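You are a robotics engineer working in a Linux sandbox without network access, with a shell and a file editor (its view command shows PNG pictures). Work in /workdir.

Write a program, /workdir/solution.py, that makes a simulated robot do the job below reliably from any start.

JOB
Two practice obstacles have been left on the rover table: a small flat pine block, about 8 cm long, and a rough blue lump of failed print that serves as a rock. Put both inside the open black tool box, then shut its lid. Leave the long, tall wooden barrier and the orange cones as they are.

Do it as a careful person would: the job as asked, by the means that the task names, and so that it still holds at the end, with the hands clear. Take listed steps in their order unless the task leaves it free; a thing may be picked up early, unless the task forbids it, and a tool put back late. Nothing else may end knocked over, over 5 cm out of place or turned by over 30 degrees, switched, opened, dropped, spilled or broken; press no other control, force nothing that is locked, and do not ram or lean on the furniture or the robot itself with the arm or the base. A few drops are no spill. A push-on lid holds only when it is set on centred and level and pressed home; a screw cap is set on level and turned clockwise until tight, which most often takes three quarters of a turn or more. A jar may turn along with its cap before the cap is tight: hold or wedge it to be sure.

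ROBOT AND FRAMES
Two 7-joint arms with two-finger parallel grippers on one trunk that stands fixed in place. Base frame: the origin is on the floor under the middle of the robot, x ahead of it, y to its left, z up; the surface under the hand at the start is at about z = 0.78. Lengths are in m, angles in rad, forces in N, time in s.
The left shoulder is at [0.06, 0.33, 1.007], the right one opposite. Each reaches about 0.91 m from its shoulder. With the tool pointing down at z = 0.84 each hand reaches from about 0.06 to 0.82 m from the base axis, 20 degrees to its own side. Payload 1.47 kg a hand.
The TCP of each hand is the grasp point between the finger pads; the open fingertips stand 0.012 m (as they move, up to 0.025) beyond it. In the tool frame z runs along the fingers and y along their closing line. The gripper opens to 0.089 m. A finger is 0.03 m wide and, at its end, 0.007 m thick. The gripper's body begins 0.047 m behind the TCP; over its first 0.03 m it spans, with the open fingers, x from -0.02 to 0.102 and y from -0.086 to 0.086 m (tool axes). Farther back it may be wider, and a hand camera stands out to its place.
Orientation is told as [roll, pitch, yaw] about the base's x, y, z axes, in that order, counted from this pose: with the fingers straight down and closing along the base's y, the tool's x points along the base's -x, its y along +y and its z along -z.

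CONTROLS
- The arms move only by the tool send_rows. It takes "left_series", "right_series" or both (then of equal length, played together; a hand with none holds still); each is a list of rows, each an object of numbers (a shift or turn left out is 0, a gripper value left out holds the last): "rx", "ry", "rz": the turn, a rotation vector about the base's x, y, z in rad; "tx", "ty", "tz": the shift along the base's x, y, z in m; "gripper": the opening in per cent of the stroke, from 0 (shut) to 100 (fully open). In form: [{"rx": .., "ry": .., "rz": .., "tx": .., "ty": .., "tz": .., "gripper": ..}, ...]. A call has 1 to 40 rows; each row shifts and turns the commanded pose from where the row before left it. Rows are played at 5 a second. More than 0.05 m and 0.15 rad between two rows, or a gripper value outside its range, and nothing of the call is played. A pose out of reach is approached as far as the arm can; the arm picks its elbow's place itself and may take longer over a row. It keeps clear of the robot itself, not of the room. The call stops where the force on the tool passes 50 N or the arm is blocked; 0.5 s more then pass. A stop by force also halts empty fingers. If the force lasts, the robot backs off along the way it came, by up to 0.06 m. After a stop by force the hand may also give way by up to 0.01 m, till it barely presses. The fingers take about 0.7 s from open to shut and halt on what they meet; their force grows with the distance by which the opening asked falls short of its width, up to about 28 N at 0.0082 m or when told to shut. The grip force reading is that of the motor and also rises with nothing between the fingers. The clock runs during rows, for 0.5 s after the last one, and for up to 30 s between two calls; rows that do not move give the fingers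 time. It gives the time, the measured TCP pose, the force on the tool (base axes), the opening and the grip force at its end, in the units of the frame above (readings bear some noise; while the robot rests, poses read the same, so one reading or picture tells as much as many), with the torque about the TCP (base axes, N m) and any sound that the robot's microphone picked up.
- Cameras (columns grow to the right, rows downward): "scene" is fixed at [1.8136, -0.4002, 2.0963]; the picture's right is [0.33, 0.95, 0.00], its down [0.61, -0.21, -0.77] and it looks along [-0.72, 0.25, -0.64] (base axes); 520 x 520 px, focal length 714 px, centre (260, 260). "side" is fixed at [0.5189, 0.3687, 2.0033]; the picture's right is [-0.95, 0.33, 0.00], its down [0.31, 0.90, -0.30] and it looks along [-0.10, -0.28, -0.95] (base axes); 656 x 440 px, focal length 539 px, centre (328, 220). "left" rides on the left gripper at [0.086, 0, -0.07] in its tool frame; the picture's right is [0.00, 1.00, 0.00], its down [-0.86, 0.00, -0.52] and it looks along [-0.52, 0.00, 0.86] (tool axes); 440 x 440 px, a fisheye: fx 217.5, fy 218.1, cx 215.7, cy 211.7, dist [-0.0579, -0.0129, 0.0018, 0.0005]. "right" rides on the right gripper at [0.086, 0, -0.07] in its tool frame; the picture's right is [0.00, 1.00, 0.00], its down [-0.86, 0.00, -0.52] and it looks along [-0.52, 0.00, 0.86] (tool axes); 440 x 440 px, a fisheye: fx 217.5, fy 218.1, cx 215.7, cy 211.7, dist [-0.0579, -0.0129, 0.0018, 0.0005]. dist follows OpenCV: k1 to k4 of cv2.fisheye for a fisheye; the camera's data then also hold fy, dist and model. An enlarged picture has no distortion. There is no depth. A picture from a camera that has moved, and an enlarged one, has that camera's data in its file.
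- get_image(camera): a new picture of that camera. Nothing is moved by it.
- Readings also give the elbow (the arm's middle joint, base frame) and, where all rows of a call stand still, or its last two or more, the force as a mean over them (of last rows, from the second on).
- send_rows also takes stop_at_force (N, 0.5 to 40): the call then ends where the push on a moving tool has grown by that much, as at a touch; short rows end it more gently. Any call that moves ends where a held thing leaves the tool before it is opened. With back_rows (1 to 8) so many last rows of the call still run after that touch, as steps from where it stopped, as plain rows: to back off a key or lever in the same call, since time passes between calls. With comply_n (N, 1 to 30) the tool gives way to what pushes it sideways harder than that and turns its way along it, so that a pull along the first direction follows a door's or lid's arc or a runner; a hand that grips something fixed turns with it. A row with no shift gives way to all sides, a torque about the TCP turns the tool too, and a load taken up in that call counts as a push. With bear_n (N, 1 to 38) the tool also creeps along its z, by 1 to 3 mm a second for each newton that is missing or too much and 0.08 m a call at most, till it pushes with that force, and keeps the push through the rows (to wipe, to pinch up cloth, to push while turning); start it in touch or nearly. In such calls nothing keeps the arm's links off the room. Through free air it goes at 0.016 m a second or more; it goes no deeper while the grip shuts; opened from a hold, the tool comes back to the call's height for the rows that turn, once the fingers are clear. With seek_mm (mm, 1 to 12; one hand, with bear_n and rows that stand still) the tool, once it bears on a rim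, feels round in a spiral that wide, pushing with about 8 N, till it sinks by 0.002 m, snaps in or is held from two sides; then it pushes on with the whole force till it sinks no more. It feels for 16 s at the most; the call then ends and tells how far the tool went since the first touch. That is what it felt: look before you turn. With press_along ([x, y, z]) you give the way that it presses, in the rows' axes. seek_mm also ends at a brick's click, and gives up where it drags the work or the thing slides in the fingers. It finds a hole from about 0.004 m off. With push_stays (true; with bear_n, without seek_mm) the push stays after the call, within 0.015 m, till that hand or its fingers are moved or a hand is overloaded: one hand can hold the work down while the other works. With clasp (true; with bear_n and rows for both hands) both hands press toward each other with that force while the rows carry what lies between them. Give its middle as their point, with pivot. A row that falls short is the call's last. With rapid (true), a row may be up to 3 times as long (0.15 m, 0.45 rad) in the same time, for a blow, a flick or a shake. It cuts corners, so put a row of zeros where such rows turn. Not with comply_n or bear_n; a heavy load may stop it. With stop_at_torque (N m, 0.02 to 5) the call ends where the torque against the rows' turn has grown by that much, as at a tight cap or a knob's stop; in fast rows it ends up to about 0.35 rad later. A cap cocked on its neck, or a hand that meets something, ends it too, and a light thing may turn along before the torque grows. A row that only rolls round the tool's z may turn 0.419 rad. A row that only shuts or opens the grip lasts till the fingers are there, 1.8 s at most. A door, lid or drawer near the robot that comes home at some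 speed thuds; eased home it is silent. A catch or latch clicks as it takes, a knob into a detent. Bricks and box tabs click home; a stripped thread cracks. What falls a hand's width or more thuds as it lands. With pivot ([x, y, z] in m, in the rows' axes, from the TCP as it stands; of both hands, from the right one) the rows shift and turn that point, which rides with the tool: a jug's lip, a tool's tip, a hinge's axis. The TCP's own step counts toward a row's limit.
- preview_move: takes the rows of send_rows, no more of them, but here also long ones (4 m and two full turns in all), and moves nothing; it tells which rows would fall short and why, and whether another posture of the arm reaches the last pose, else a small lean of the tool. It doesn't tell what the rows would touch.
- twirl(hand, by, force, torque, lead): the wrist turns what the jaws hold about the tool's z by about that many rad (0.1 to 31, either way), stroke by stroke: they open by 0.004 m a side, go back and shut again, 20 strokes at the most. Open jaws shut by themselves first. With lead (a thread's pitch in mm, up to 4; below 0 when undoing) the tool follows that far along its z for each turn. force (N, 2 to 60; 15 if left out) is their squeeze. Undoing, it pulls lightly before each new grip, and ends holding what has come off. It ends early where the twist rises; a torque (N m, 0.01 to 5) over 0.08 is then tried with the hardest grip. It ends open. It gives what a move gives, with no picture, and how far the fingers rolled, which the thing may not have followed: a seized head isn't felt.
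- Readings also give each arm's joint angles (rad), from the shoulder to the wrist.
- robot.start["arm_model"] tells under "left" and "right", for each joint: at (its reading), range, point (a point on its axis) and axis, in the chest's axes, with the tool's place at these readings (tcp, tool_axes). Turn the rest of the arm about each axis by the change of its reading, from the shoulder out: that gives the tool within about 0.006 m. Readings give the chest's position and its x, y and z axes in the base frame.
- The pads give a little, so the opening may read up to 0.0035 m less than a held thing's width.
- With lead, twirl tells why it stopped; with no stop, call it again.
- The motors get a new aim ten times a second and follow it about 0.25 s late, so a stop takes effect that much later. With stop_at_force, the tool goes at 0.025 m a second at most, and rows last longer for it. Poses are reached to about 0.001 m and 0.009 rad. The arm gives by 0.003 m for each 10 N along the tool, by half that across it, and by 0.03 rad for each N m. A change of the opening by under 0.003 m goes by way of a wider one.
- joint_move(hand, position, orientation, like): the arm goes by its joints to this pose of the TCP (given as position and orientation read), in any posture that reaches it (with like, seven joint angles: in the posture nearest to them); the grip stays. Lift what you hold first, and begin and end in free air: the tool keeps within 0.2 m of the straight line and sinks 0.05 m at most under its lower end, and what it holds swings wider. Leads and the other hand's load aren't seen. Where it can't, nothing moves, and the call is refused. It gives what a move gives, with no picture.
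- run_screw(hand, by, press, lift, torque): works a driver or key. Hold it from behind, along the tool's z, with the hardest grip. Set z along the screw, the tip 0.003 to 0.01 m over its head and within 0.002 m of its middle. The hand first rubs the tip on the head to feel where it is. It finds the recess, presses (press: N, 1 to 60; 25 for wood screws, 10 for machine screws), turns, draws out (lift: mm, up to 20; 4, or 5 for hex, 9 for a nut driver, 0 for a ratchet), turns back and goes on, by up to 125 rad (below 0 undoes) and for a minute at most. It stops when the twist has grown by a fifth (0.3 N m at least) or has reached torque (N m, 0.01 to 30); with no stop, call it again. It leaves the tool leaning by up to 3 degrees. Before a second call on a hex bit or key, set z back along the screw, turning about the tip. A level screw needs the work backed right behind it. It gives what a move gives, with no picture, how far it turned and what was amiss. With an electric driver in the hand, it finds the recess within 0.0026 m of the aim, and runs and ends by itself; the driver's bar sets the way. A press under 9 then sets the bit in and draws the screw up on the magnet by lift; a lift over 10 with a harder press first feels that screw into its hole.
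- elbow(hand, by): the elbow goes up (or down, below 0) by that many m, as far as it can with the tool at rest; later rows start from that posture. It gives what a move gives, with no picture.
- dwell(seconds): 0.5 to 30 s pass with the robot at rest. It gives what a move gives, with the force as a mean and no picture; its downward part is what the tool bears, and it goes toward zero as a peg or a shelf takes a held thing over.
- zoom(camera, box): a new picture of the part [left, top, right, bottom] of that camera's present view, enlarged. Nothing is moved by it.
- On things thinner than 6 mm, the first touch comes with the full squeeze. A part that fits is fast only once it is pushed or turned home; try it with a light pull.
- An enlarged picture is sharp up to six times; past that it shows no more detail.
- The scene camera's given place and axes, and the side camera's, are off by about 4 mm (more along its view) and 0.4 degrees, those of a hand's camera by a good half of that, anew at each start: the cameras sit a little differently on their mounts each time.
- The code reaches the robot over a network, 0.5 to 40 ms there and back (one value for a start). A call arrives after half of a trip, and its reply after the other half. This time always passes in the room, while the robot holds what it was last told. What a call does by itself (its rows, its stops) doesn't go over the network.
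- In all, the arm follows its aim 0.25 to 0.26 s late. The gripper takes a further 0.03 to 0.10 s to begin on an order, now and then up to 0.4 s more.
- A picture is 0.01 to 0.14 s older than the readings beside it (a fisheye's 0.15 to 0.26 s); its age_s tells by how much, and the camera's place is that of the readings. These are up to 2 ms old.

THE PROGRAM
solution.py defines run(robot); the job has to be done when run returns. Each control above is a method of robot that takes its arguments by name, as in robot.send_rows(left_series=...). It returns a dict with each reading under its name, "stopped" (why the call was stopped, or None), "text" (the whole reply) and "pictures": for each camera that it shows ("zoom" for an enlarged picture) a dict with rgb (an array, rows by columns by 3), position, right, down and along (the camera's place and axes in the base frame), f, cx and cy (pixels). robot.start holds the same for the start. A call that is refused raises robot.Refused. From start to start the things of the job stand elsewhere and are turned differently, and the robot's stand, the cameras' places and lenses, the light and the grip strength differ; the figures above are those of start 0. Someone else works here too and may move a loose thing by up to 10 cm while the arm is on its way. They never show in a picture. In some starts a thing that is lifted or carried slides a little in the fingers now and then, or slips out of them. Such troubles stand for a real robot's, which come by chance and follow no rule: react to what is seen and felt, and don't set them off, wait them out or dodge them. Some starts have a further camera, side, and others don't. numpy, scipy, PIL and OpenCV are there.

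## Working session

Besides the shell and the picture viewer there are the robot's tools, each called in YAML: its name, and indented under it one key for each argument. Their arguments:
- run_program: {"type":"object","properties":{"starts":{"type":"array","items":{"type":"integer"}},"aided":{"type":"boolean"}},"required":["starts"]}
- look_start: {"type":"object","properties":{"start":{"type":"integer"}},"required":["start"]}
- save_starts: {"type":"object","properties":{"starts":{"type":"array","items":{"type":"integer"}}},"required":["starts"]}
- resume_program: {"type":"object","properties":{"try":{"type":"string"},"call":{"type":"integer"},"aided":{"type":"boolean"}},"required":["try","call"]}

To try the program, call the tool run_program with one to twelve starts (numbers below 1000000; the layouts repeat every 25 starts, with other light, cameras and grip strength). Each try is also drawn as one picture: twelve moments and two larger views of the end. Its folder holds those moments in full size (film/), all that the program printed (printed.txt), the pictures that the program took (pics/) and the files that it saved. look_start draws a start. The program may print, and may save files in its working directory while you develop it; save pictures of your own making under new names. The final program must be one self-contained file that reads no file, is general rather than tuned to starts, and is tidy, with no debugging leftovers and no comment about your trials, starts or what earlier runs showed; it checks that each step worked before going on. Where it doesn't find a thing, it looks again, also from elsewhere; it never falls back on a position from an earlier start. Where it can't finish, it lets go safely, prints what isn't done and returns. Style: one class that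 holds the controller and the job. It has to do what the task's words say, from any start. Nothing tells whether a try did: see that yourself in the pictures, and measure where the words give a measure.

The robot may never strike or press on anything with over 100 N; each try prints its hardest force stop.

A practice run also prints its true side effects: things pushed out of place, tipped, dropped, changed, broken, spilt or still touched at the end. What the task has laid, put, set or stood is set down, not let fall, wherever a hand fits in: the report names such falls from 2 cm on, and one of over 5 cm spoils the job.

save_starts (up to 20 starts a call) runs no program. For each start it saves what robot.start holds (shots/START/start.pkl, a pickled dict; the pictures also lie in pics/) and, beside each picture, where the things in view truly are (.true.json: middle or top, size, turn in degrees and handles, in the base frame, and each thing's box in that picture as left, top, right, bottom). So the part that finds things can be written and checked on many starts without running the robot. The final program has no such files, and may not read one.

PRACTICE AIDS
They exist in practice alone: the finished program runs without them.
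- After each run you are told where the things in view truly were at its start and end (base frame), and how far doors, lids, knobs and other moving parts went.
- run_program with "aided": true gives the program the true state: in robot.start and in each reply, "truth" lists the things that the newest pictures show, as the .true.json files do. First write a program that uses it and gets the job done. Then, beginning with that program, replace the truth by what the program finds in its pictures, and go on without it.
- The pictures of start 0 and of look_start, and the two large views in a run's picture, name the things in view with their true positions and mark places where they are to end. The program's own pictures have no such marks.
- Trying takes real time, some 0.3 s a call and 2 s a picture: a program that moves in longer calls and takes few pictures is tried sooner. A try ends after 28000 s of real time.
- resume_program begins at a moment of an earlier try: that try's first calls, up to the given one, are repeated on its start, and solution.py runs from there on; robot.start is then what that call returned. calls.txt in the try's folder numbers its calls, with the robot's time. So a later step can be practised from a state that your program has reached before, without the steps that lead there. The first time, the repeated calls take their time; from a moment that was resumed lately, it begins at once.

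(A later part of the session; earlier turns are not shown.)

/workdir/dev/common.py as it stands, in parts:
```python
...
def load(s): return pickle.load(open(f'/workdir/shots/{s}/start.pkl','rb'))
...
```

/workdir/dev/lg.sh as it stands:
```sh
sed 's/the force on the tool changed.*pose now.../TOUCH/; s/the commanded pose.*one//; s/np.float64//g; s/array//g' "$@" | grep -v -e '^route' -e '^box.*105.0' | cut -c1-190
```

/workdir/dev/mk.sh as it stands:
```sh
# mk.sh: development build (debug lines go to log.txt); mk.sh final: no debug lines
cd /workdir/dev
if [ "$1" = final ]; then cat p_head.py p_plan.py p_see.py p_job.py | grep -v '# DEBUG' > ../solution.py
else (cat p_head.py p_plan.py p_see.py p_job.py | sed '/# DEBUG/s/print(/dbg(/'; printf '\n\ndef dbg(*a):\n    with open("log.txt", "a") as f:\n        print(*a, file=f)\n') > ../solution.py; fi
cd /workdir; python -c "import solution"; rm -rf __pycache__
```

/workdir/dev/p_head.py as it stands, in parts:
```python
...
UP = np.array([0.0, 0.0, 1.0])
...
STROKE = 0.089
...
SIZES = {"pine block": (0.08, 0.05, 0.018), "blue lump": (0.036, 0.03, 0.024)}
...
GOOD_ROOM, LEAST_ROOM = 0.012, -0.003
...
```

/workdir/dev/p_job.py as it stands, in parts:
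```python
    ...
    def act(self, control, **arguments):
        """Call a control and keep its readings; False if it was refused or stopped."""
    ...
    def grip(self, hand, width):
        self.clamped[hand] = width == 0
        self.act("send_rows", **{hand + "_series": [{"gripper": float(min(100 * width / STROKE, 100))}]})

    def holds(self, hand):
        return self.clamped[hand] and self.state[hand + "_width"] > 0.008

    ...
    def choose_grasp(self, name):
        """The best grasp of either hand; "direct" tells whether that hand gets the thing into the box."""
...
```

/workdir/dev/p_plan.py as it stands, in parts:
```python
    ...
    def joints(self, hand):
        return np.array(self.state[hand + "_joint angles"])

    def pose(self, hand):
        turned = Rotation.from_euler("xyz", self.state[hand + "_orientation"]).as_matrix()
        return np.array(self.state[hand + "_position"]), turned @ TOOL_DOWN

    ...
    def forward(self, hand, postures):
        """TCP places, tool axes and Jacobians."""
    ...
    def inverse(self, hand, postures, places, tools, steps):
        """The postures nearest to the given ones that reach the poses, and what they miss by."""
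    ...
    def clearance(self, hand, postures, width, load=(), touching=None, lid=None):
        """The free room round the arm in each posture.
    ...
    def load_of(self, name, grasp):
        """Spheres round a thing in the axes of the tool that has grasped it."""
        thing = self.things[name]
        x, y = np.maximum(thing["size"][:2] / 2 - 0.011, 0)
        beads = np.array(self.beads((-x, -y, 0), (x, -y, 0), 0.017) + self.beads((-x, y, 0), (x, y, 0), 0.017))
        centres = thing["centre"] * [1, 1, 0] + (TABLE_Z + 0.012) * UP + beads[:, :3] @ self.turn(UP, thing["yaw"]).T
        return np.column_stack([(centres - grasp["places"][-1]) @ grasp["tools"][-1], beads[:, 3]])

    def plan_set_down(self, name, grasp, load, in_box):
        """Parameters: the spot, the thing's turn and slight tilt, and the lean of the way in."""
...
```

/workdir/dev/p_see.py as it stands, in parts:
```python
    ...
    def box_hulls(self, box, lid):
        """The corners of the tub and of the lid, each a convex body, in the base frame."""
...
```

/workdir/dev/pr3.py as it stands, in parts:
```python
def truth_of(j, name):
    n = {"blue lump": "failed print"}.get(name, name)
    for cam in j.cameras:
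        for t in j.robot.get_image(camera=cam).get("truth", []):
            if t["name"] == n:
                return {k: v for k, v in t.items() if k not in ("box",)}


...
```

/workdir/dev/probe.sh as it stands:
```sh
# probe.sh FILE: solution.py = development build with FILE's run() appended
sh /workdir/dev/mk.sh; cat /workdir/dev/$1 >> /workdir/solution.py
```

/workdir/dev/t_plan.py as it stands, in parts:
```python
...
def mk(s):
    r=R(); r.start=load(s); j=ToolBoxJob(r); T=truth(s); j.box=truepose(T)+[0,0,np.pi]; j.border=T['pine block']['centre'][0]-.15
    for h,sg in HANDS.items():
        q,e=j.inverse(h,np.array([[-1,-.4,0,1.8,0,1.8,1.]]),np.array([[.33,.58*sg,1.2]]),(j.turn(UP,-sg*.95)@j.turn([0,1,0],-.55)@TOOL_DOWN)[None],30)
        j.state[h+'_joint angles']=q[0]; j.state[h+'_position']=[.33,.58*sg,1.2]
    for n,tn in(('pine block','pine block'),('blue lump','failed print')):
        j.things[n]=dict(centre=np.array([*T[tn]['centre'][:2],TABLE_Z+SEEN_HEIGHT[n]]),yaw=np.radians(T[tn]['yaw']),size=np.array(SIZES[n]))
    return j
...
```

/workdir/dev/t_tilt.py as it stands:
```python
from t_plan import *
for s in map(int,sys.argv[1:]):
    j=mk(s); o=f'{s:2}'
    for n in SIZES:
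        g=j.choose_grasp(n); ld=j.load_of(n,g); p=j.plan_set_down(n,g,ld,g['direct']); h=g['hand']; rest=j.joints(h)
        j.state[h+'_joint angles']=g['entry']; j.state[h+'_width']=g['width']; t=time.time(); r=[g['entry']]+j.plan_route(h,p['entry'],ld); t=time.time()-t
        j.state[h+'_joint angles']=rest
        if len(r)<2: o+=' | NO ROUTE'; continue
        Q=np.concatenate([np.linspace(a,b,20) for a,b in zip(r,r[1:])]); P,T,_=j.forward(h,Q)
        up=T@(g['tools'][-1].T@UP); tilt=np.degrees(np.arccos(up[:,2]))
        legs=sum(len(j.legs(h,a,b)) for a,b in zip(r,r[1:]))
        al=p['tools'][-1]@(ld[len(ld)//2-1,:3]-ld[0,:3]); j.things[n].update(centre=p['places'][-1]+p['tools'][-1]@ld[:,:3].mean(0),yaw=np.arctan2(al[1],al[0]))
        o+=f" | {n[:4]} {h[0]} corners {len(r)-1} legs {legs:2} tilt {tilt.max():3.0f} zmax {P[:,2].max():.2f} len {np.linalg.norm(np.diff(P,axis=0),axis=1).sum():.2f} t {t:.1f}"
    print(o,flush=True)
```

```bash
cd /workdir/dev; sed -e '/^def tip_over/,$d' pr3.py > pr5.py; cat >> pr5.py <<'E'
class Dropper(ToolBoxJob):
    drops = {"pine block": 1, "blue lump": 3}
    fall_at = None

    def carry(self, name, grasp):
        self.carried, self.up = name, grasp["tools"][-1].T @ UP
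        self.armed = self.drops[name] > 0
        super().carry(name, grasp)
        self.armed = False

    def legs(self, hand, first, last):
        return super().legs(hand, first, last)

    def plan_route(self, hand, goal, load):
        route = super().plan_route(hand, goal, load)
        if len(load) and getattr(self, "armed", False) and route:
            corners = [self.joints(hand), *route]
            Q = np.concatenate([np.linspace(a, b, 20) for a, b in zip(corners, corners[1:])])
            P = self.forward(hand, Q)[0]
            s = np.concatenate([[0], np.cumsum(np.linalg.norm(np.diff(P, axis=0), axis=1))])
            i = int(np.searchsorted(s, np.random.default_rng().uniform(0.05, 0.8) * s[-1]))
            self.fall_at = Q[i]
            return corners[1:i // 20 + 1] + [Q[i]]
        return route

    def reach(self, hand, posture):
        ok = super().reach(hand, posture)
        if self.fall_at is not None and np.abs(posture - self.fall_at).max() < 1e-6 and self.holds(hand):
            place, tool = self.pose(hand)
            self.act("send_rows", **{hand + "_series": [{"gripper": float(min(100 * (self.state[hand + "_width"] + 0.012) / STROKE, 100))}]})
            self.act("dwell", seconds=1.0)
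            self.grip(hand, 0)
            self.drops[self.carried] -= 1
            self.fall_at, self.armed = None, False
            t = truth_of(self, self.carried)
            print("DROP", self.carried, place.round(2), "tilt", round(np.degrees(np.arccos(min((tool @ self.up)[2], 1)))), "->", t and (t["centre"], t["tilt"]))
            return False
        return ok


def run(robot):
    Dropper(robot).run()
E
sh probe.sh pr5.py
```

```text
(no output)
```

run_program:
  starts: [0,1,2,3,9,18]
  aided: true

```text
start 0: the program ran to its end; ended at 298 s after 217 calls; force stops 0; side effects: scrap was dropped, not set down; picture: runs/020_start0/film.png
truly, at the start (base frame, m): pine block middle [0.39, -0.2, 0.789], turned 180.0 degrees; tool box top [0.709, 0.054, 0.784], turned 132.0 degrees; failed print middle [0.342, 0.334, 0.792], turned 178.0 degrees; tool box lid middle [0.578, -0.062, 0.997], turned to 105.0 degrees (shut 0.0, open 105.0)
truly, at the end (base frame, m): tool box lid middle [0.715, 0.056, 0.947], turned to -0.0 degrees (shut 0.0, open 105.0); rover power switch middle [0.392, 0.754, 0.836], turned to -12.0 degrees (shut -12.0, open 12.0); rover go button middle [0.45, 0.745, 0.838], slid to -0.0 (shut 0.0, open 0.003); marker cone middle [0.42, -0.7, 0.824], turned -95.0 degrees; rover right wheel middle [0.357, 0.76, 0.812], turned to 0.0 degrees (shut 0.0, open 360.0); rover mode dial middle [0.425, 0.835, 0.844], turned to 0.0 degrees (shut 0.0, open 60.0); rover middle [0.425, 0.789, 0.807], turned 0.0 degrees
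truly, parts that move: tool box lid turns from 0 (shut) to 105 (open) degrees: 105 at the start, -0 to 105 on the way, -0 at the end; rover power switch turns from -12 (shut) to 12 (open) degrees: -12 at the start, -12 to -12 on the way, -12 at the end; rover go button slides from 0 (shut) to 3 (open) mm: -0 at the start, -0 to -0 on the way, -0 at the end; rover right wheel turns from 0 (shut) to 360 (open) degrees: 0 at the start, 0 to 0 on the way, 0 at the end; rover mode dial turns from 0 (shut) to 60 (open) degrees: 0 at the start, 0 to 0 on the way, 0 at the end; rover left wheel turns from 0 (shut) to 360 (open) degrees: 0 at the start, 0 to 0 on the way, 0 at the end
DROP pine block [ 0.55 -0.17  1.2 ] tilt 38 -> ([0.678, -0.273, 0.789], 0)
DROP blue lump [0.65 0.24 1.04] tilt 15 -> ([0.705, 0.139, 0.796], 0)
Done: both things are in the tool box and its lid is shut.

start 1: the program ran to its end; ended at 718 s after 519 calls; force stops 0; side effects: scrap tipped; scrap was dropped, not set down; block was dropped, not set down; picture: runs/020_start1/film.png
truly, at the start (base frame, m): pine block middle [0.34, -0.25, 0.789], turned -180.0 degrees; tool box top [0.732, -0.008, 0.784], turned 39.0 degrees; failed print middle [0.385, 0.202, 0.792], turned -77.0 degrees; tool box lid middle [0.623, 0.129, 0.997], turned to 105.0 degrees (shut 0.0, open 105.0)
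truly, at the end (base frame, m): pine block middle [0.675, -0.063, 0.793], turned 71.0 degrees; tool box top [0.732, -0.008, 0.784], turned 39.0 degrees; failed print middle [0.511, 0.113, 0.795], turned 147.0 degrees; tool box lid middle [0.623, 0.129, 0.997], turned to 105.0 degrees (shut 0.0, open 105.0); rover power switch middle [0.342, 0.704, 0.836], turned to -12.0 degrees (shut -12.0, open 12.0); rover go button middle [0.4, 0.695, 0.838], slid to -0.0 (shut 0.0, open 0.003); rover right wheel middle [0.307, 0.71, 0.812], turned to 0.0 degrees (shut 0.0, open 360.0); rover mode dial middle [0.375, 0.785, 0.844], turned to 0.0 degrees (shut 0.0, open 60.0); rover middle [0.375, 0.739, 0.807], turned 0.0 degrees; rover left wheel middle [0.443, 0.71, 0.812], turned to 0.0 degrees (shut 0.0, open 360.0); marker cone middle [0.37, -0.75, 0.824], turned -95.0 degrees
truly, parts that move: tool box lid turns from 0 (shut) to 105 (open) degrees: 105 at the start, 105 to 105 on the way, 105 at the end; rover go button slides from 0 (shut) to 3 (open) mm: -0 at the start, -0 to -0 on the way, -0 at the end; rover power switch turns from -12 (shut) to 12 (open) degrees: -12 at the start, -12 to -12 on the way, -12 at the end; rover right wheel turns from 0 (shut) to 360 (open) degrees: 0 at the start, 0 to 0 on the way, 0 at the end; rover left wheel turns from 0 (shut) to 360 (open) degrees: 0 at the start, 0 to 0 on the way, 0 at the end; rover mode dial turns from 0 (shut) to 60 (open) degrees: 0 at the start, 0 to 0 on the way, 0 at the end
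DROP pine block [ 0.44 -0.22  1.16] tilt 23 -> ([0.305, -0.251, 0.789], 180)
DROP blue lump [0.43 0.16 1.11] tilt 7 -> ([0.511, 0.113, 0.795], 92)
Not done: blue lump not in the tool box; its lid is left open.

start 2: the program ran to its end; ended at 686 s after 482 calls; force stops 0; side effects: scrap tipped; scrap was dropped, not set down; block was dropped, not set down; picture: runs/020_start2/film.png
truly, at the start (base frame, m): pine block middle [0.39, -0.15, 0.789], turned 180.0 degrees; tool box top [0.666, 0.186, 0.784], turned 112.0 degrees; failed print middle [0.28, 0.247, 0.792], turned 156.0 degrees; tool box lid middle [0.504, 0.121, 0.997], turned to 105.0 degrees (shut 0.0, open 105.0)
truly, at the end (base frame, m): tool box lid middle [0.67, 0.186, 0.947], turned to -0.0 degrees (shut 0.0, open 105.0); marker cone middle [0.42, -0.65, 0.824], turned -95.0 degrees; rover power switch middle [0.392, 0.804, 0.836], turned to -12.0 degrees (shut -12.0, open 12.0); rover go button middle [0.45, 0.795, 0.838], slid to -0.0 (shut 0.0, open 0.003)
truly, parts that move: tool box lid turns from 0 (shut) to 105 (open) degrees: 105 at the start, -0 to 105 on the way, -0 at the end; rover power switch turns from -12 (shut) to 12 (open) degrees: -12 at the start, -12 to -12 on the way, -12 at the end; rover go button slides from 0 (shut) to 3 (open) mm: -0 at the start, -0 to -0 on the way, -0 at the end; rover left wheel turns from 0 (shut) to 360 (open) degrees: 0 at the start, 0 to 0 on the way, 0 at the end; rover right wheel turns from 0 (shut) to 360 (open) degrees: 0 at the start, 0 to 0 on the way, 0 at the end; rover mode dial turns from 0 (shut) to 60 (open) degrees: 0 at the start, 0 to 0 on the way, 0 at the end
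DROP pine block [ 0.45 -0.07  1.15] tilt 19 -> ([0.433, -0.033, 0.789], 0)
DROP blue lump [0.44 0.06 1.17] tilt 11 -> ([0.392, 0.146, 0.792], 0)
DROP blue lump [0.5  0.01 1.21] tilt 31 -> ([0.363, 0.1, 0.791], 114)
DROP blue lump [0.51 0.08 1.23] tilt 8 -> ([0.367, -0.159, 0.792], 175)
Done: both things are in the tool box and its lid is shut.

start 3: the program ran to its end; ended at 200 s after 162 calls; force stops 0; side effects: scrap tipped; block was dropped, not set down; scrap was dropped, not set down; picture: runs/020_start3/film.png
truly, at the start (base frame, m): pine block middle [0.34, -0.2, 0.789], turned 180.0 degrees; tool box top [0.748, 0.037, 0.784], turned 84.0 degrees; failed print middle [0.373, 0.223, 0.792], turned 65.0 degrees; tool box lid middle [0.574, 0.055, 0.997], turned to 105.0 degrees (shut 0.0, open 105.0)
truly, at the end (base frame, m): tool box lid middle [0.749, 0.035, 0.947], turned to -0.0 degrees (shut 0.0, open 105.0); rover power switch middle [0.342, 0.754, 0.836], turned to -12.0 degrees (shut -12.0, open 12.0); rover go button middle [0.4, 0.745, 0.838], slid to -0.0 (shut 0.0, open 0.003); marker cone middle [0.37, -0.7, 0.824], turned -95.0 degrees; rover right wheel middle [0.307, 0.76, 0.812], turned to 0.0 degrees (shut 0.0, open 360.0); rover mode dial middle [0.375, 0.835, 0.844], turned to 0.0 degrees (shut 0.0, open 60.0); rover middle [0.375, 0.789, 0.807], turned 0.0 degrees; rover left wheel middle [0.443, 0.76, 0.812], turned to 0.0 degrees (shut 0.0, open 360.0)
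truly, parts that move: tool box lid turns from 0 (shut) to 105 (open) degrees: 105 at the start, 0 to 105 on the way, -0 at the end; rover go button slides from 0 (shut) to 3 (open) mm: -0 at the start, -0 to -0 on the way, -0 at the end; rover power switch turns from -12 (shut) to 12 (open) degrees: -12 at the start, -12 to -12 on the way, -12 at the end; rover right wheel turns from 0 (shut) to 360 (open) degrees: 0 at the start, 0 to 0 on the way, 0 at the end; rover mode dial turns from 0 (shut) to 60 (open) degrees: 0 at the start, 0 to 0 on the way, 0 at the end; rover left wheel turns from 0 (shut) to 360 (open) degrees: 0 at the start, 0 to 0 on the way, 0 at the end
DROP pine block [ 0.58 -0.08  1.28] tilt 59 -> ([0.771, 0.008, 0.793], 0)
DROP blue lump [ 0.68 -0.07  1.27] tilt 41 -> ([0.728, -0.099, 0.795], 114)
Done: both things are in the tool box and its lid is shut.

start 9: the program ran to its end; ended at 398 s after 311 calls; force stops 0; side effects: scrap tipped; scrap was dropped, not set down; block was dropped, not set down; picture: runs/020_start9/film.png
truly, at the start (base frame, m): pine block middle [0.34, -0.15, 0.789], turned 180.0 degrees; tool box top [0.705, 0.047, 0.784], turned 131.0 degrees; failed print middle [0.338, 0.39, 0.792], turned 119.0 degrees; tool box lid middle [0.574, -0.068, 0.997], turned to 105.0 degrees (shut 0.0, open 105.0)
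truly, at the end (base frame, m): pine block middle [0.694, 0.076, 0.793], turned 122.0 degrees; tool box top [0.705, 0.047, 0.784], turned 131.0 degrees; tool box lid middle [0.574, -0.068, 0.997], turned to 105.0 degrees (shut 0.0, open 105.0); marker cone middle [0.37, -0.65, 0.824], turned -95.0 degrees
truly, parts that move: tool box lid turns from 0 (shut) to 105 (open) degrees: 105 at the start, 105 to 105 on the way, 105 at the end; rover go button slides from 0 (shut) to 3 (open) mm: -0 at the start, -0 to -0 on the way, -0 at the end; rover power switch turns from -12 (shut) to 12 (open) degrees: -12 at the start, -12 to -12 on the way, -12 at the end; rover left wheel turns from 0 (shut) to 360 (open) degrees: 0 at the start, 0 to 0 on the way, 0 at the end; rover right wheel turns from 0 (shut) to 360 (open) degrees: 0 at the start, 0 to 0 on the way, 0 at the end; rover mode dial turns from 0 (shut) to 60 (open) degrees: 0 at the start, 0 to 0 on the way, 0 at the end
DROP pine block [0.65 0.04 1.15] tilt 29 -> ([0.694, 0.076, 0.793], 180)
DROP blue lump [0.4  0.36 1.23] tilt 46 -> ([0.296, 0.749, 0.795], 92)
Not done: blue lump not in the tool box; its lid is left open.

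start 18: the program ran to its end; ended at 253 s after 194 calls; force stops 0; side effects: scrap was dropped, not set down; block was dropped, not set down; picture: runs/020_start18/film.png
truly, at the start (base frame, m): pine block middle [0.34, -0.25, 0.789], turned -180.0 degrees; tool box top [0.655, -0.049, 0.784], turned 12.0 degrees; failed print middle [0.291, 0.276, 0.792], turned -11.0 degrees; tool box lid middle [0.619, 0.122, 0.997], turned to 105.0 degrees (shut 0.0, open 105.0)
truly, at the end (base frame, m): tool box lid middle [0.654, -0.053, 0.947], turned to -0.0 degrees (shut 0.0, open 105.0); rover power switch middle [0.342, 0.704, 0.836], turned to -12.0 degrees (shut -12.0, open 12.0); rover go button middle [0.4, 0.695, 0.838], slid to -0.0 (shut 0.0, open 0.003); rover right wheel middle [0.307, 0.71, 0.812], turned to 0.0 degrees (shut 0.0, open 360.0); rover mode dial middle [0.375, 0.785, 0.844], turned to 0.0 degrees (shut 0.0, open 60.0); rover middle [0.375, 0.739, 0.807], turned 0.0 degrees; rover left wheel middle [0.443, 0.71, 0.812], turned to 0.0 degrees (shut 0.0, open 360.0); marker cone middle [0.37, -0.75, 0.824], turned -95.0 degrees
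truly, parts that move: tool box lid turns from 0 (shut) to 105 (open) degrees: 105 at the start, -0 to 105 on the way, -0 at the end; rover go button slides from 0 (shut) to 3 (open) mm: -0 at the start, -0 to -0 on the way, -0 at the end; rover power switch turns from -12 (shut) to 12 (open) degrees: -12 at the start, -12 to -12 on the way, -12 at the end; rover right wheel turns from 0 (shut) to 360 (open) degrees: 0 at the start, 0 to 0 on the way, 0 at the end; rover left wheel turns from 0 (shut) to 360 (open) degrees: 0 at the start, 0 to 0 on the way, 0 at the end; rover mode dial turns from 0 (shut) to 60 (open) degrees: 0 at the start, 0 to 0 on the way, 0 at the end
DROP pine block [ 0.47 -0.13  1.1 ] tilt 23 -> ([0.574, -0.134, 0.793], 180)
DROP blue lump [0.48 0.22 1.14] tilt 21 -> ([0.496, 0.229, 0.792], 0)
DROP blue lump [ 0.67 -0.01  1.29] tilt 54 -> ([0.822, -0.074, 0.796], 0)
Done: both things are in the tool box and its lid is shut.
```

```bash
cd /workdir; for s in 1 2; do echo "== $s"; sh dev/lg.sh runs/020_start$s/log.txt | grep -v -e '^[0-9]' | sed -n '/find blue/,$p' | tail -n +14 | head -75 | cut -c1-150; done
```

```text
== 1
pine block left grasp 0.028 [-0.53  0.    0.   -0.  ] None
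pine block right grasp 0.025 [ 0.45 -0.25 -0.01 -0.01] 0.021
  off 0.021 [-0.08  0.07  0.    0.01  0.03 -0.06 -0.07] [ 1.72 -1.16 -0.83  2.23 -0.68  2.03  0.42]
close pine block [([0.3051, -0.2526], 72, [0.082, 0.055])]
  adjust 0.0078 room 0.0253 0.0287 miss [0.]
close pine block [([0.3047, -0.2546], 72, [0.082, 0.057])]
  adjust 0.002 room 0.0253 0.0236 miss [0.]
at grasp [ 0.0001 -0.0012 -0.0015]
width 0.05 [0.3, -0.5, -0.6]
lifted 108.2 0.05 [-0.5, -0.3, -0.9]
set ((0.021), ([ 0.08,  0.01,  0.55,  0.08,  0.09,  0.1 , -0.05]))
  off 0.02 [-0.09  0.05  0.02  0.01  0.04 -0.06 -0.05] [ 1.71 -0.88 -0.67  2.05 -0.78  1.94  0.07]
  adjust 0.0016 room 0.0214 0.0214 miss [0.]
  ! 127.5 send_rows stopped in row 13 (right hand): TOUCHone 0.0887 0.05
at floor [-0.0018 -0.      0.005 ] [-0.3, 0.6, 0.3] 0.05
close pine block [([0.6755, -0.0682], 71, [0.084, 0.057])]
blue lump left grasp 0.044 [ 0.79 -0.01 -0.    0.  ] None
blue lump right grasp 0.032 [-0.79  0.   -0.   -0.  ] 0.026
  off 0.021 [-0.28 -0.    0.27  0.    0.01 -0.   -0.01] [ 0.57 -0.03  0.29  1.49 -0.22  1.47  0.11]
close blue lump [([0.3865, 0.2028], -77, [0.036, 0.031])]
  adjust 0.0112 room 0.0315 0.0302 miss [0.]
close blue lump [([0.3875, 0.2021], -76, [0.038, 0.033])]
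  adjust 0.001 room 0.0315 0.0287 miss [0.]
at grasp [-0.0004  0.0002 -0.001 ]
width 0.0301 [0.2, -0.1, 0.6]
lifted 176.5 0.0301 [0.2, -0.3, 0.0]
set ((0.023), ([ 0.  , -0.01, -2.49, -0.04, -0.09,  0.45,  0.03]))
  ! 181.1 send_rows  thud 0.0887 0.0419
find blue lump [('right', [0.521, 0.15], 0.22), ('left', [0.521, 0.104], 0.52)]
blue lump left grasp 0.025 [-0.71 -0.31 -0.04  0.03] None
blue lump left grasp 0.025 [-0.86 -0.31 -0.04  0.05] None
blue lump right grasp 0.01 [ 0.28  0.5   0.03 -0.  ] 0.03
blue lump left grasp 0.025 [-0.26 -0.31 -0.02  0.04] None
blue lump left grasp 0.025 [ 0.58  0.62 -0.07  0.08] None
blue lump left grasp 0.025 [-0.64 -0.31 -0.04  0.05] None
blue lump right grasp 0.025 [ 0.41  0.72 -0.    0.03] 0.028
  off 0.024 [-0.29 -0.    0.3   0.   -0.01 -0.01  0.01] [-0.07  0.04 -0.32  1.44  0.37  1.57  1.2 ]
close blue lump []
find blue lump [('right', [0.522, 0.151], 0.03), ('left', [0.521, 0.104], 0.52)]
blue lump left grasp 0.025 [ 0.2  -0.33 -0.11  0.15] None
blue lump left grasp 0.025 [ 0.25 -0.3  -0.05  0.03] None
blue lump right grasp 0.019 [ 0.8  -0.5   0.05 -0.04] 0.025
  off 0.023 [-0.28  0.    0.27 -0.    0.    0.01 -0.  ] [ 0.27 -0.02 -0.4   1.51  0.24  1.56 -0.1 ]
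close blue lump []
  off 0.024 [ 0.3   0.   -0.31  0.    0.02 -0.   -0.01] [ 0.27  0.04 -0.03  1.45  0.08  1.47 -0.22]
find blue lump [('right', [0.522, 0.151], 0.04), ('left', [0.521, 0.104], 0.52)]
find blue lump []
find blue lump [('left', [0.521, 0.118], 0.15)]
  off 0.027 [-0.32 -0.    0.32  0.   -0.01  0.   -0.  ] [ 0.08  0.02 -0.04  1.43  0.36  1.76  1.22]
find blue lump []
  off 0.028 [ 0.33  0.   -0.33 -0.01  0.    0.   -0.  ] [-0.12  0.01 -0.01  1.45  0.2   1.71  1.2 ]
find blue lump []
find blue lump []
find blue lump []
find blue lump []
find pine block [('scene', [0.667, -0.066], 0.19), ('right', [0.991, 0.506], 0.58), ('side', [0.674, -0.069], 0.17), ('side', [0.444, 0.718], 0.66)]
find blue lump [('right', [0.522, 0.149], 0.1), ('left', [0.521, 0.104], 0.52)]
find blue lump [('right', [0.522, 0.149], 0.11), ('left', [0.521, 0.104], 0.52)]
find blue lump []
  off 0.03 [-0.38  0.    0.37 -0.    0.01  0.01 -0.01] [ 0.55 -0.03 -0.07  1.53  0.13  1.77 -0.45]
  off 0.037 [-0.55 -0.    0.55  0.   -0.   -0.    0.  ] [ 0.93  0.   -0.06  1.51  0.04  1.74 -0.87]
find blue lump [('right', [0.527, 0.116], 0.08)]
find blue lump [('right', [0.517, 0.132], 0.07)]
find blue lump [('left', [0.515, 0.11], 0.09)]
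blue lump left grasp 0.025 [-0.94 -0.5  -0.1   0.12] None
blue lump left grasp 0.025 [-0.74 -0.45 -0.05  0.08] None
blue lump right grasp 0.013 [-0.24 -0.47 -0.   -0.03] 0.025
  off 0.043 [-0.6   0.    0.59  0.    0.02  0.   -0.02] [ 1.3  -0.02 -0.81  1.8   0.29  0.56 -1.25]
  off 0.072 [-0.91 -0.01  0.91  0.   -0.02 -0.    0.02] [ 1.75  0.01 -0.95  1.83  0.25  0.29 -1.74]
close blue lump [([0.5286, 0.123], 9, [0.049, 0.033])]
  adjust 0.1069 room 0.0131 -0.2703 miss [1.]
blue lump right grasp 0.013 [ 0.6  -0.5   0.01  0.07] 0.026
close blue lump [([0.5276, 0.1234], 11, [0.048, 0.031])]
  adjust 0.0028 room 0.0134 0.0115 miss [0.]
close blue lump []
== 2
  off 0.026 [ 0.35 -0.   -0.34 -0.   -0.01  0.    0.01] [ 0.36 -0.03 -0.17  1.5   0.03  1.55 -0.47]
find pine block [('right', [0.432, -0.033], 0.19), ('side', [0.415, -0.034], 0.27)]
pine block left grasp 0.025 [-0.5  -0.03 -0.01  0.  ] 0.021
pine block right grasp 0.025 [-0.66 -0.03 -0.01  0.  ] None
close pine block [([0.4353, -0.0326], 20, [0.081, 0.055])]
  adjust 0.003 room 0.025 0.022 miss [0.]
close pine block [([0.4358, -0.0316], 19, [0.081, 0.055])]
  adjust 0.0011 room 0.025 0.0208 miss [0.]
at grasp [-0.0021 -0.0011 -0.0015]
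width 0.0501 [-0.5, 0.5, -0.4]
lifted 116.9 0.0501 [-0.1, -0.1, -1.1]
set ((0.022), ([-0.09, -0.  , -3.72, -0.03,  0.14,  0.05, -0.02]))
  adjust 0.0009 room 0.0223 0.0223 miss [0.]
  ! 141.0 send_rows stopped in row 13 (left hand): TOUCHNone 0.0501 0.0886
at floor [0.0008 0.0002 0.0035] [-1.1, 0.3, 0.4] 0.0501
close pine block [([0.6306, 0.2739], 79, [0.085, 0.058])]
blue lump left grasp 0.01 [ 0.83 -0.23 -0.07 -0.03] 0.025
blue lump right grasp 0.01 [-0.33  0.19 -0.    0.01] None
blue lump left grasp 0.015 [ 0.12 -0.19 -0.08  0.08] 0.026
blue lump right grasp 0.014 [ 0.52 -0.19 -0.03  0.02] None
  off 0.021 [ 0.06  0.07 -0.02  0.   -0.04 -0.04  0.06] [-0.84 -0.99  0.92  2.4   0.57  1.68 -0.74]
close blue lump [([0.2783, 0.2473], -24, [0.034, 0.03])]
  adjust 0.0039 room 0.0104 0.0079 miss [0.]
close blue lump [([0.2758, 0.2474], -22, [0.039, 0.032])]
  adjust 0.0024 room 0.0104 0.0067 miss [0.]
at grasp [ 0.0001 -0.0006 -0.0006]
width 0.0 [0.6, 0.5, -0.4]
lifted 194.1 0.0698 [-0.7, -0.7, 0.3]
blue lump left grasp 0.007 [-0.37  0.28 -0.01 -0.  ] 0.03
blue lump left grasp 0.011 [ 0.43 -0.21 -0.05 -0.01] 0.019
blue lump left grasp 0.011 [-0.89  0.2   0.02  0.01] 0.029
close blue lump [([0.2998, 0.1879], -27, [0.035, 0.031])]
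  adjust 0.0636 room 0.0071 0.0028 miss [0.]
blue lump left grasp 0.026 [ 0.8  -0.17 -0.13 -0.03] 0.023
close blue lump [([0.2976, 0.1895], -27, [0.035, 0.03])]
  adjust 0.0022 room 0.0262 0.0241 miss [0.]
close blue lump [([0.2963, 0.1894], -27, [0.037, 0.032])]
  adjust 0.0013 room 0.0262 0.0228 miss [0.]
at grasp [ 0.0011 -0.0004  0.    ]
width 0.0301 [0.2, 0.0, -0.8]
lifted 248.9 0.0301 [-0.2, -0.1, -0.6]
set ((0.02), ([-0.01, -0.02, -0.64,  0.07, -0.17,  0.46, -0.09]))
  ! 256.7 send_rows  thud 0.042 0.0886
find blue lump [('right', [0.391, 0.152], 0.26), ('left', [0.4, 0.137], 0.31)]
blue lump left grasp 0.025 [-0.94 -0.28 -0.06 -0.04] 0.017
blue lump right grasp 0.025 [-0.87 -0.28 -0.06 -0.04] None
close blue lump [([0.3952, 0.1438], 43, [0.039, 0.036])]
  adjust 0.0697 room 0.0249 -0.102 miss [0.6361]
blue lump left grasp 0.025 [-0.55 -0.27  0.01  0.01] 0.023
close blue lump [([0.3947, 0.1478], 45, [0.039, 0.034])]
  adjust 0.0039 room 0.025 0.0243 miss [0.]
close blue lump [([0.3957, 0.1508], 45, [0.045, 0.035])]
  adjust 0.003 room 0.025 0.0231 miss [0.]
at grasp [-0.001  -0.0003 -0.0008]
width 0.0302 [-0.4, -0.3, -0.1]
lifted 312.1 0.0302 [-1.0, 0.1, 0.3]
set ((0.018), ([-0.  ,  0.03,  0.89, -0.11,  0.07, -0.18,  0.02]))
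  ! 317.6 send_rows  thud, thud 0.0425 0.0886
find blue lump [('right', [0.359, 0.115], 0.38), ('left', [0.361, 0.078], 0.48), ('side', [0.35, 0.102], 0.42)]
blue lump left grasp 0.025 [-0.46 -0.02 -0.02 -0.01] 0.013
blue lump right grasp 0.025 [ 0.24  0.02 -0.01 -0.01] None
close blue lump [([0.359, 0.1016], 53, [0.036, 0.037])]
  adjust 0.0179 room 0.025 0.0396 miss [0.]
close blue lump [([0.3604, 0.1043], -55, [0.043, 0.032])]
  adjust 0.0587 room 0.025 0.0134 miss [0.]
lifted 362.8 0.0695 [0.8, 0.3, -0.4]
blue lump left grasp 0.025 [-0.17  0.02 -0.09 -0.03] 0.023
close blue lump [([0.3535, 0.1011], -38, [0.036, 0.03])]
  adjust 0.0108 room 0.025 0.0408 miss [0.]
close blue lump []
lifted 382.2 0.0695 [-0.1, 0.4, -0.2]
find blue lump [('right', [0.358, 0.116], 0.36), ('side', [0.35, 0.102], 0.42)]
find blue lump []
find blue lump [('left', [0.355, 0.095], 0.23)]
find blue lump []
```

View /workdir/runs/020_start1/film.png

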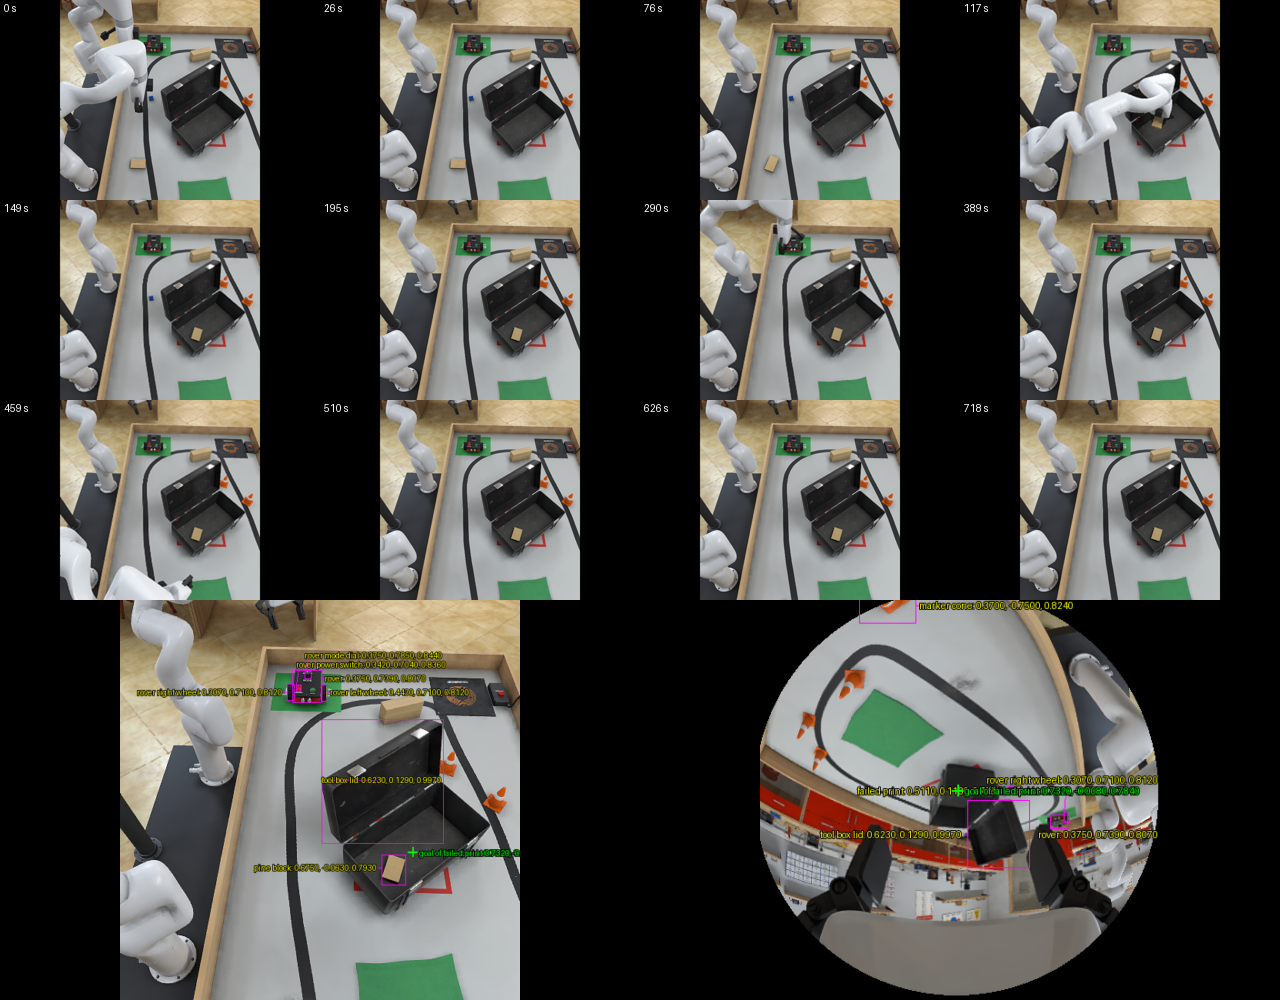

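```bash
cd /workdir/dev; mkdir -p old/v17; cp p_*.py old/v17/; python - <<'E'
s=open('p_plan.py').read()
a=s.index("    def plan_route(self"); b=s.index("    def legs(self")
new='''    def plan_route(self, hand, goal, load):
        """Postures between which the joints can go straight to the goal (two random trees), if any.

        A load is carried low and level; only as far as no such way turns up does it get more slack.
        """
        ends, width = np.array([self.joints(hand), goal]), self.state[hand + "_width"]
        room_at_ends, limits = self.clearance(hand, ends, width, load), self.arms[hand]["limits"]
        if room_at_ends[1] < 2 * LEAST_ROOM:
            return []
        end_places, end_tools, _ = self.forward(hand, ends)
        ceiling, level = end_places[:, 2].max(), end_tools[0, 2]

        def advance(first, last):
            """The furthest posture on the way that keeps the margin, or near the ends nearly their own room."""
            postures = np.linspace(first, last, 2 + int(np.abs(last - first).max() / 0.04))
            places, tools, _ = self.forward(hand, postures)
            away = np.abs(postures[:, None, :6] - ends[:, :6]).max(2)
            wanted = np.minimum((room_at_ends + 0.06 * away).min(1) - 0.004, margin)
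            blocked = (places[:, 2] > ceiling + slack) | (tools[:, 2] @ level < np.cos(min(0.3 + 3 * slack, np.pi)))
            count = blocked.argmax() + 1 if blocked.any() else len(blocked)
            blocked[:count] |= self.clearance(hand, postures[:count], width, load) < wanted[:count]
            return postures[max(blocked.argmax() - 2, 0)] if blocked.any() else last

        def grow(tree, aim):
            branch = tree[np.linalg.norm((np.array([path[-1] for path in tree]) - aim)[:, :6], axis=1).argmin()]
            branch = branch + [advance(branch[-1], aim)]
            if np.abs(branch[-1] - branch[-2]).max() > 0.05:
                tree.append(branch)
            return branch

        def lowered(posture):
            places, tools, _ = self.forward(hand, posture[None])
            places[0, 2] = ceiling + self.rng.uniform(-0.04, slack)
            upright = Rotation.align_vectors([UP], [tools[0] @ level])[0].as_matrix()
            return self.inverse(hand, posture[None], places, upright @ tools, 3)[0][0]

        trees = [[[ends[0]]], [[ends[1]]]]
        for attempt in range(3000):
            margin, side = np.interp(attempt, [400, 1600], [0.04, 0.02]), attempt % 2
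            slack = np.interp(attempt, [600, 1500, 2200], [0.03, 0.15, 1]) if len(load) else 1
            near = trees[side][self.rng.integers(len(trees[side]))][-1]
            spread = self.rng.normal(size=7) * self.rng.uniform(0.2, 0.9)
            aim = np.clip(near + self.rng.random() * (ends[1 - side] - near) / 2 + spread, limits[:, 0], limits[:, 1])
            grown = grow(trees[side], ends[0] if attempt == 0 else lowered(aim) if slack < 0.3 else aim)
            facing = grow(trees[1 - side], grown[-1])
            if facing[-1] is grown[-1]:
                route = (grown + facing[-2::-1])[::1 - 2 * side]
                break
        else:
            return []
        self.att = attempt  # TEST
        for _ in range(60):
            first, last = np.sort(self.rng.uniform(0, len(route) - 1, 2))
            cut = [route[int(at)] + at % 1 * (route[int(at) + 1] - route[int(at)]) for at in (first, last)]
            if int(last) > int(first) and advance(*cut) is cut[1]:
                route = route[:int(first) + 1] + cut + route[int(last) + 1:]
        short = [0]
        while short[-1] < len(route) - 1:
            short.append(next(index for index in range(len(route) - 1, short[-1], -1) if index == short[-1] + 1
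                              or advance(route[short[-1]], route[index]) is route[index]))
        return [route[index] for index in short[1:]]

'''
open('p_plan.py','w').write(s[:a]+new+s[b:])
t=open('t_tilt.py').read().replace("np.arccos(up[:,2])","np.arccos(up[:,2].clip(-1,1))").replace("t {t:.1f}","t {t:4.1f} att {j.att:4}").replace("corners {len(r)-1}","c {len(r)-1:2}")
open('t_tilt.py','w').write(t)
E
export OMP_NUM_THREADS=1 OPENBLAS_NUM_THREADS=1; (python t_tilt.py 0 1 2 3 4 5 6 7 8 9 > /tmp/a.txt 2>&1 & python t_tilt.py 10 11 12 13 14 15 16 17 18 19 > /tmp/b.txt 2>&1; wait); cat /tmp/a.txt /tmp/b.txt
```

```text
 0 | pine l c  6 legs 11 tilt  20 zmax 1.01 len 0.89 t  4.9 att  566 | blue l c  4 legs  7 tilt  13 zmax 1.01 len 0.56 t  0.2 att    7
 1 | pine r c  5 legs  8 tilt   7 zmax 1.01 len 0.61 t  0.3 att   26 | blue r c  4 legs  8 tilt   5 zmax 1.00 len 0.74 t  0.3 att   16
 2 | pine l c  5 legs  9 tilt  21 zmax 1.09 len 1.03 t 11.4 att 1559 | blue l c  5 legs  9 tilt  13 zmax 1.01 len 0.85 t  1.4 att  185
 3 | pine r c  4 legs 10 tilt  19 zmax 1.01 len 1.10 t  0.7 att   65 | blue r c  5 legs  9 tilt  16 zmax 1.01 len 1.41 t  0.8 att   79
 4 | pine r c  4 legs  8 tilt   6 zmax 1.01 len 0.53 t  0.3 att   21 | blue r c  3 legs  6 tilt   8 zmax 0.99 len 0.51 t  0.3 att   16
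 5 | pine r c  4 legs  9 tilt  12 zmax 1.01 len 0.95 t  0.5 att   27 | blue r c  4 legs 10 tilt   6 zmax 1.04 len 0.69 t  7.6 att 1009
 6 | pine r c  4 legs  7 tilt   8 zmax 1.01 len 0.49 t  0.2 att   14 | blue r c  4 legs  5 tilt  10 zmax 0.99 len 0.35 t  0.2 att    2
 7 | pine l c  4 legs  7 tilt   7 zmax 1.00 len 0.55 t  0.8 att   61 | blue l c  5 legs  9 tilt   7 zmax 1.01 len 0.57 t  0.2 att    8
 8 | pine l c  7 legs 12 tilt  10 zmax 1.01 len 1.32 t  1.3 att  119 | blue l c  4 legs 10 tilt  16 zmax 1.01 len 0.66 t  0.5 att   61
 9 | pine l c  6 legs 10 tilt  14 zmax 1.01 len 1.04 t  0.6 att   41 | blue l c  4 legs  8 tilt  18 zmax 1.01 len 0.75 t  0.3 att   17
10 | pine l c  3 legs  3 tilt   4 zmax 0.99 len 0.37 t  0.2 att    9 | blue l c  5 legs 13 tilt  11 zmax 1.01 len 0.93 t  0.2 att    9
11 | pine l c  2 legs  2 tilt   8 zmax 0.98 len 0.48 t  0.1 att    1 | blue l c  7 legs 13 tilt  10 zmax 1.03 len 0.61 t  7.9 att 1188
12 | pine r c  4 legs  4 tilt  16 zmax 0.99 len 0.31 t  0.2 att   10 | blue r c  1 legs  2 tilt   6 zmax 0.98 len 0.58 t  0.1 att    0
13 | pine r c  5 legs 10 tilt  18 zmax 1.01 len 0.68 t  0.4 att   32 | blue r c  6 legs 12 tilt  10 zmax 1.01 len 1.49 t  0.9 att   95
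14 | pine r c  4 legs 11 tilt  18 zmax 1.01 len 0.74 t  0.3 att   32 | blue r c  6 legs 14 tilt  13 zmax 0.99 len 1.28 t  2.8 att  323
15 | pine l c  3 legs  4 tilt  10 zmax 0.98 len 0.36 t  0.2 att    7 | blue l c  3 legs 10 tilt   8 zmax 1.01 len 0.53 t  0.3 att   28
16 | pine l c  4 legs 11 tilt   6 zmax 1.00 len 0.79 t  4.2 att  425 | blue l c  1 legs  4 tilt  13 zmax 1.01 len 0.36 t  0.1 att    0
17 | pine l c  1 legs  3 tilt   4 zmax 0.98 len 0.46 t  0.2 att    0 | blue l c  6 legs 11 tilt  12 zmax 1.01 len 0.65 t  0.4 att   31
18 | pine r c  5 legs  9 tilt  15 zmax 1.01 len 0.92 t  0.3 att   16 | blue r c  5 legs  8 tilt  12 zmax 1.01 len 1.12 t  2.5 att  288
19 | pine l c  3 legs  3 tilt   4 zmax 1.00 len 0.36 t  0.2 att   14 | blue l c  1 legs  6 tilt   5 zmax 1.00 len 0.25 t  0.3 att    0
```

```bash
cd /workdir/dev; cat > t_routes.py <<'E'
from t_plan import *
import pickle
out=[]
for s in map(int,sys.argv[2:]):
    j=mk(s); o=f'{s:2}'; im=np.full((260,320,3),255,np.uint8)
    px=lambda p:np.round(np.stack([160-p[...,1]*200,250-p[...,0]*200],-1)).astype(np.int32)
    for hl,c in zip(j.box_hulls(j.box,j.lid),((0,0,0),(120,120,120))): cv2.polylines(im,[cv2.convexHull(px(hl))],True,c)
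    cv2.line(im,px(np.array([j.border,-1])),px(np.array([j.border,1])),(0,120,200)); cv2.putText(im,str(s),(3,14),0,.5,(0,0,0))
    for n,c in zip(SIZES,((0,140,255),(255,0,0))):
        g=j.choose_grasp(n); ld=j.load_of(n,g); p=j.plan_set_down(n,g,ld,g['direct']); h=g['hand']; rest=j.joints(h)
        j.state[h+'_joint angles']=g['entry']; j.state[h+'_width']=g['width']; t=time.time(); r=[g['entry']]+j.plan_route(h,p['entry'],ld); t=time.time()-t
        j.state[h+'_joint angles']=rest
        if len(r)<2: o+=' | NO ROUTE'; continue
        Q=np.concatenate([np.linspace(a,b,20) for a,b in zip(r,r[1:])]); P,T,_=j.forward(h,Q)
        up=T@(g['tools'][-1].T@UP); tilt=np.degrees(np.arccos(up[:,2].clip(-1,1)))
        legs=sum(len(j.legs(h,a,b)) for a,b in zip(r,r[1:]))
        cv2.polylines(im,[px(P)],False,c); cv2.circle(im,px(P[0]),3,c)
        al=p['tools'][-1]@(ld[len(ld)//2-1,:3]-ld[0,:3]); j.things[n].update(centre=p['places'][-1]+p['tools'][-1]@ld[:,:3].mean(0),yaw=np.arctan2(al[1],al[0]))
        o+=f" | {n[:4]} {h[0]} c {len(r)-1:2} legs {legs:2} tilt {tilt.max():3.0f} z {P[:,2].min():.2f}-{P[:,2].max():.2f} len {np.linalg.norm(np.diff(P,axis=0),axis=1).sum():.2f} t {t:4.1f} att {getattr(j,'att',0):4}"
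    print(o,flush=True); out.append(im)
pickle.dump(out,open(sys.argv[1],'wb'))
E
cat > routes.sh <<'E'
export OMP_NUM_THREADS=1 OPENBLAS_NUM_THREADS=1; cd /workdir/dev
python t_routes.py /tmp/a.pk 0 1 2 3 4 5 6 7 8 9 > /tmp/a.txt 2>&1 & python t_routes.py /tmp/b.pk 10 11 12 13 14 15 16 17 18 19 > /tmp/b.txt 2>&1; wait; cat /tmp/a.txt /tmp/b.txt
python -c "
import pickle,numpy as np,cv2
o=pickle.load(open('/tmp/a.pk','rb'))+pickle.load(open('/tmp/b.pk','rb'))
cv2.imwrite('/workdir/view/routes.png',np.vstack([np.hstack([m[30:,20:300] for m in o[i:i+5]]) for i in range(0,20,5)]))"
E
sh routes.sh >/dev/null
```

```text
(no output)
```

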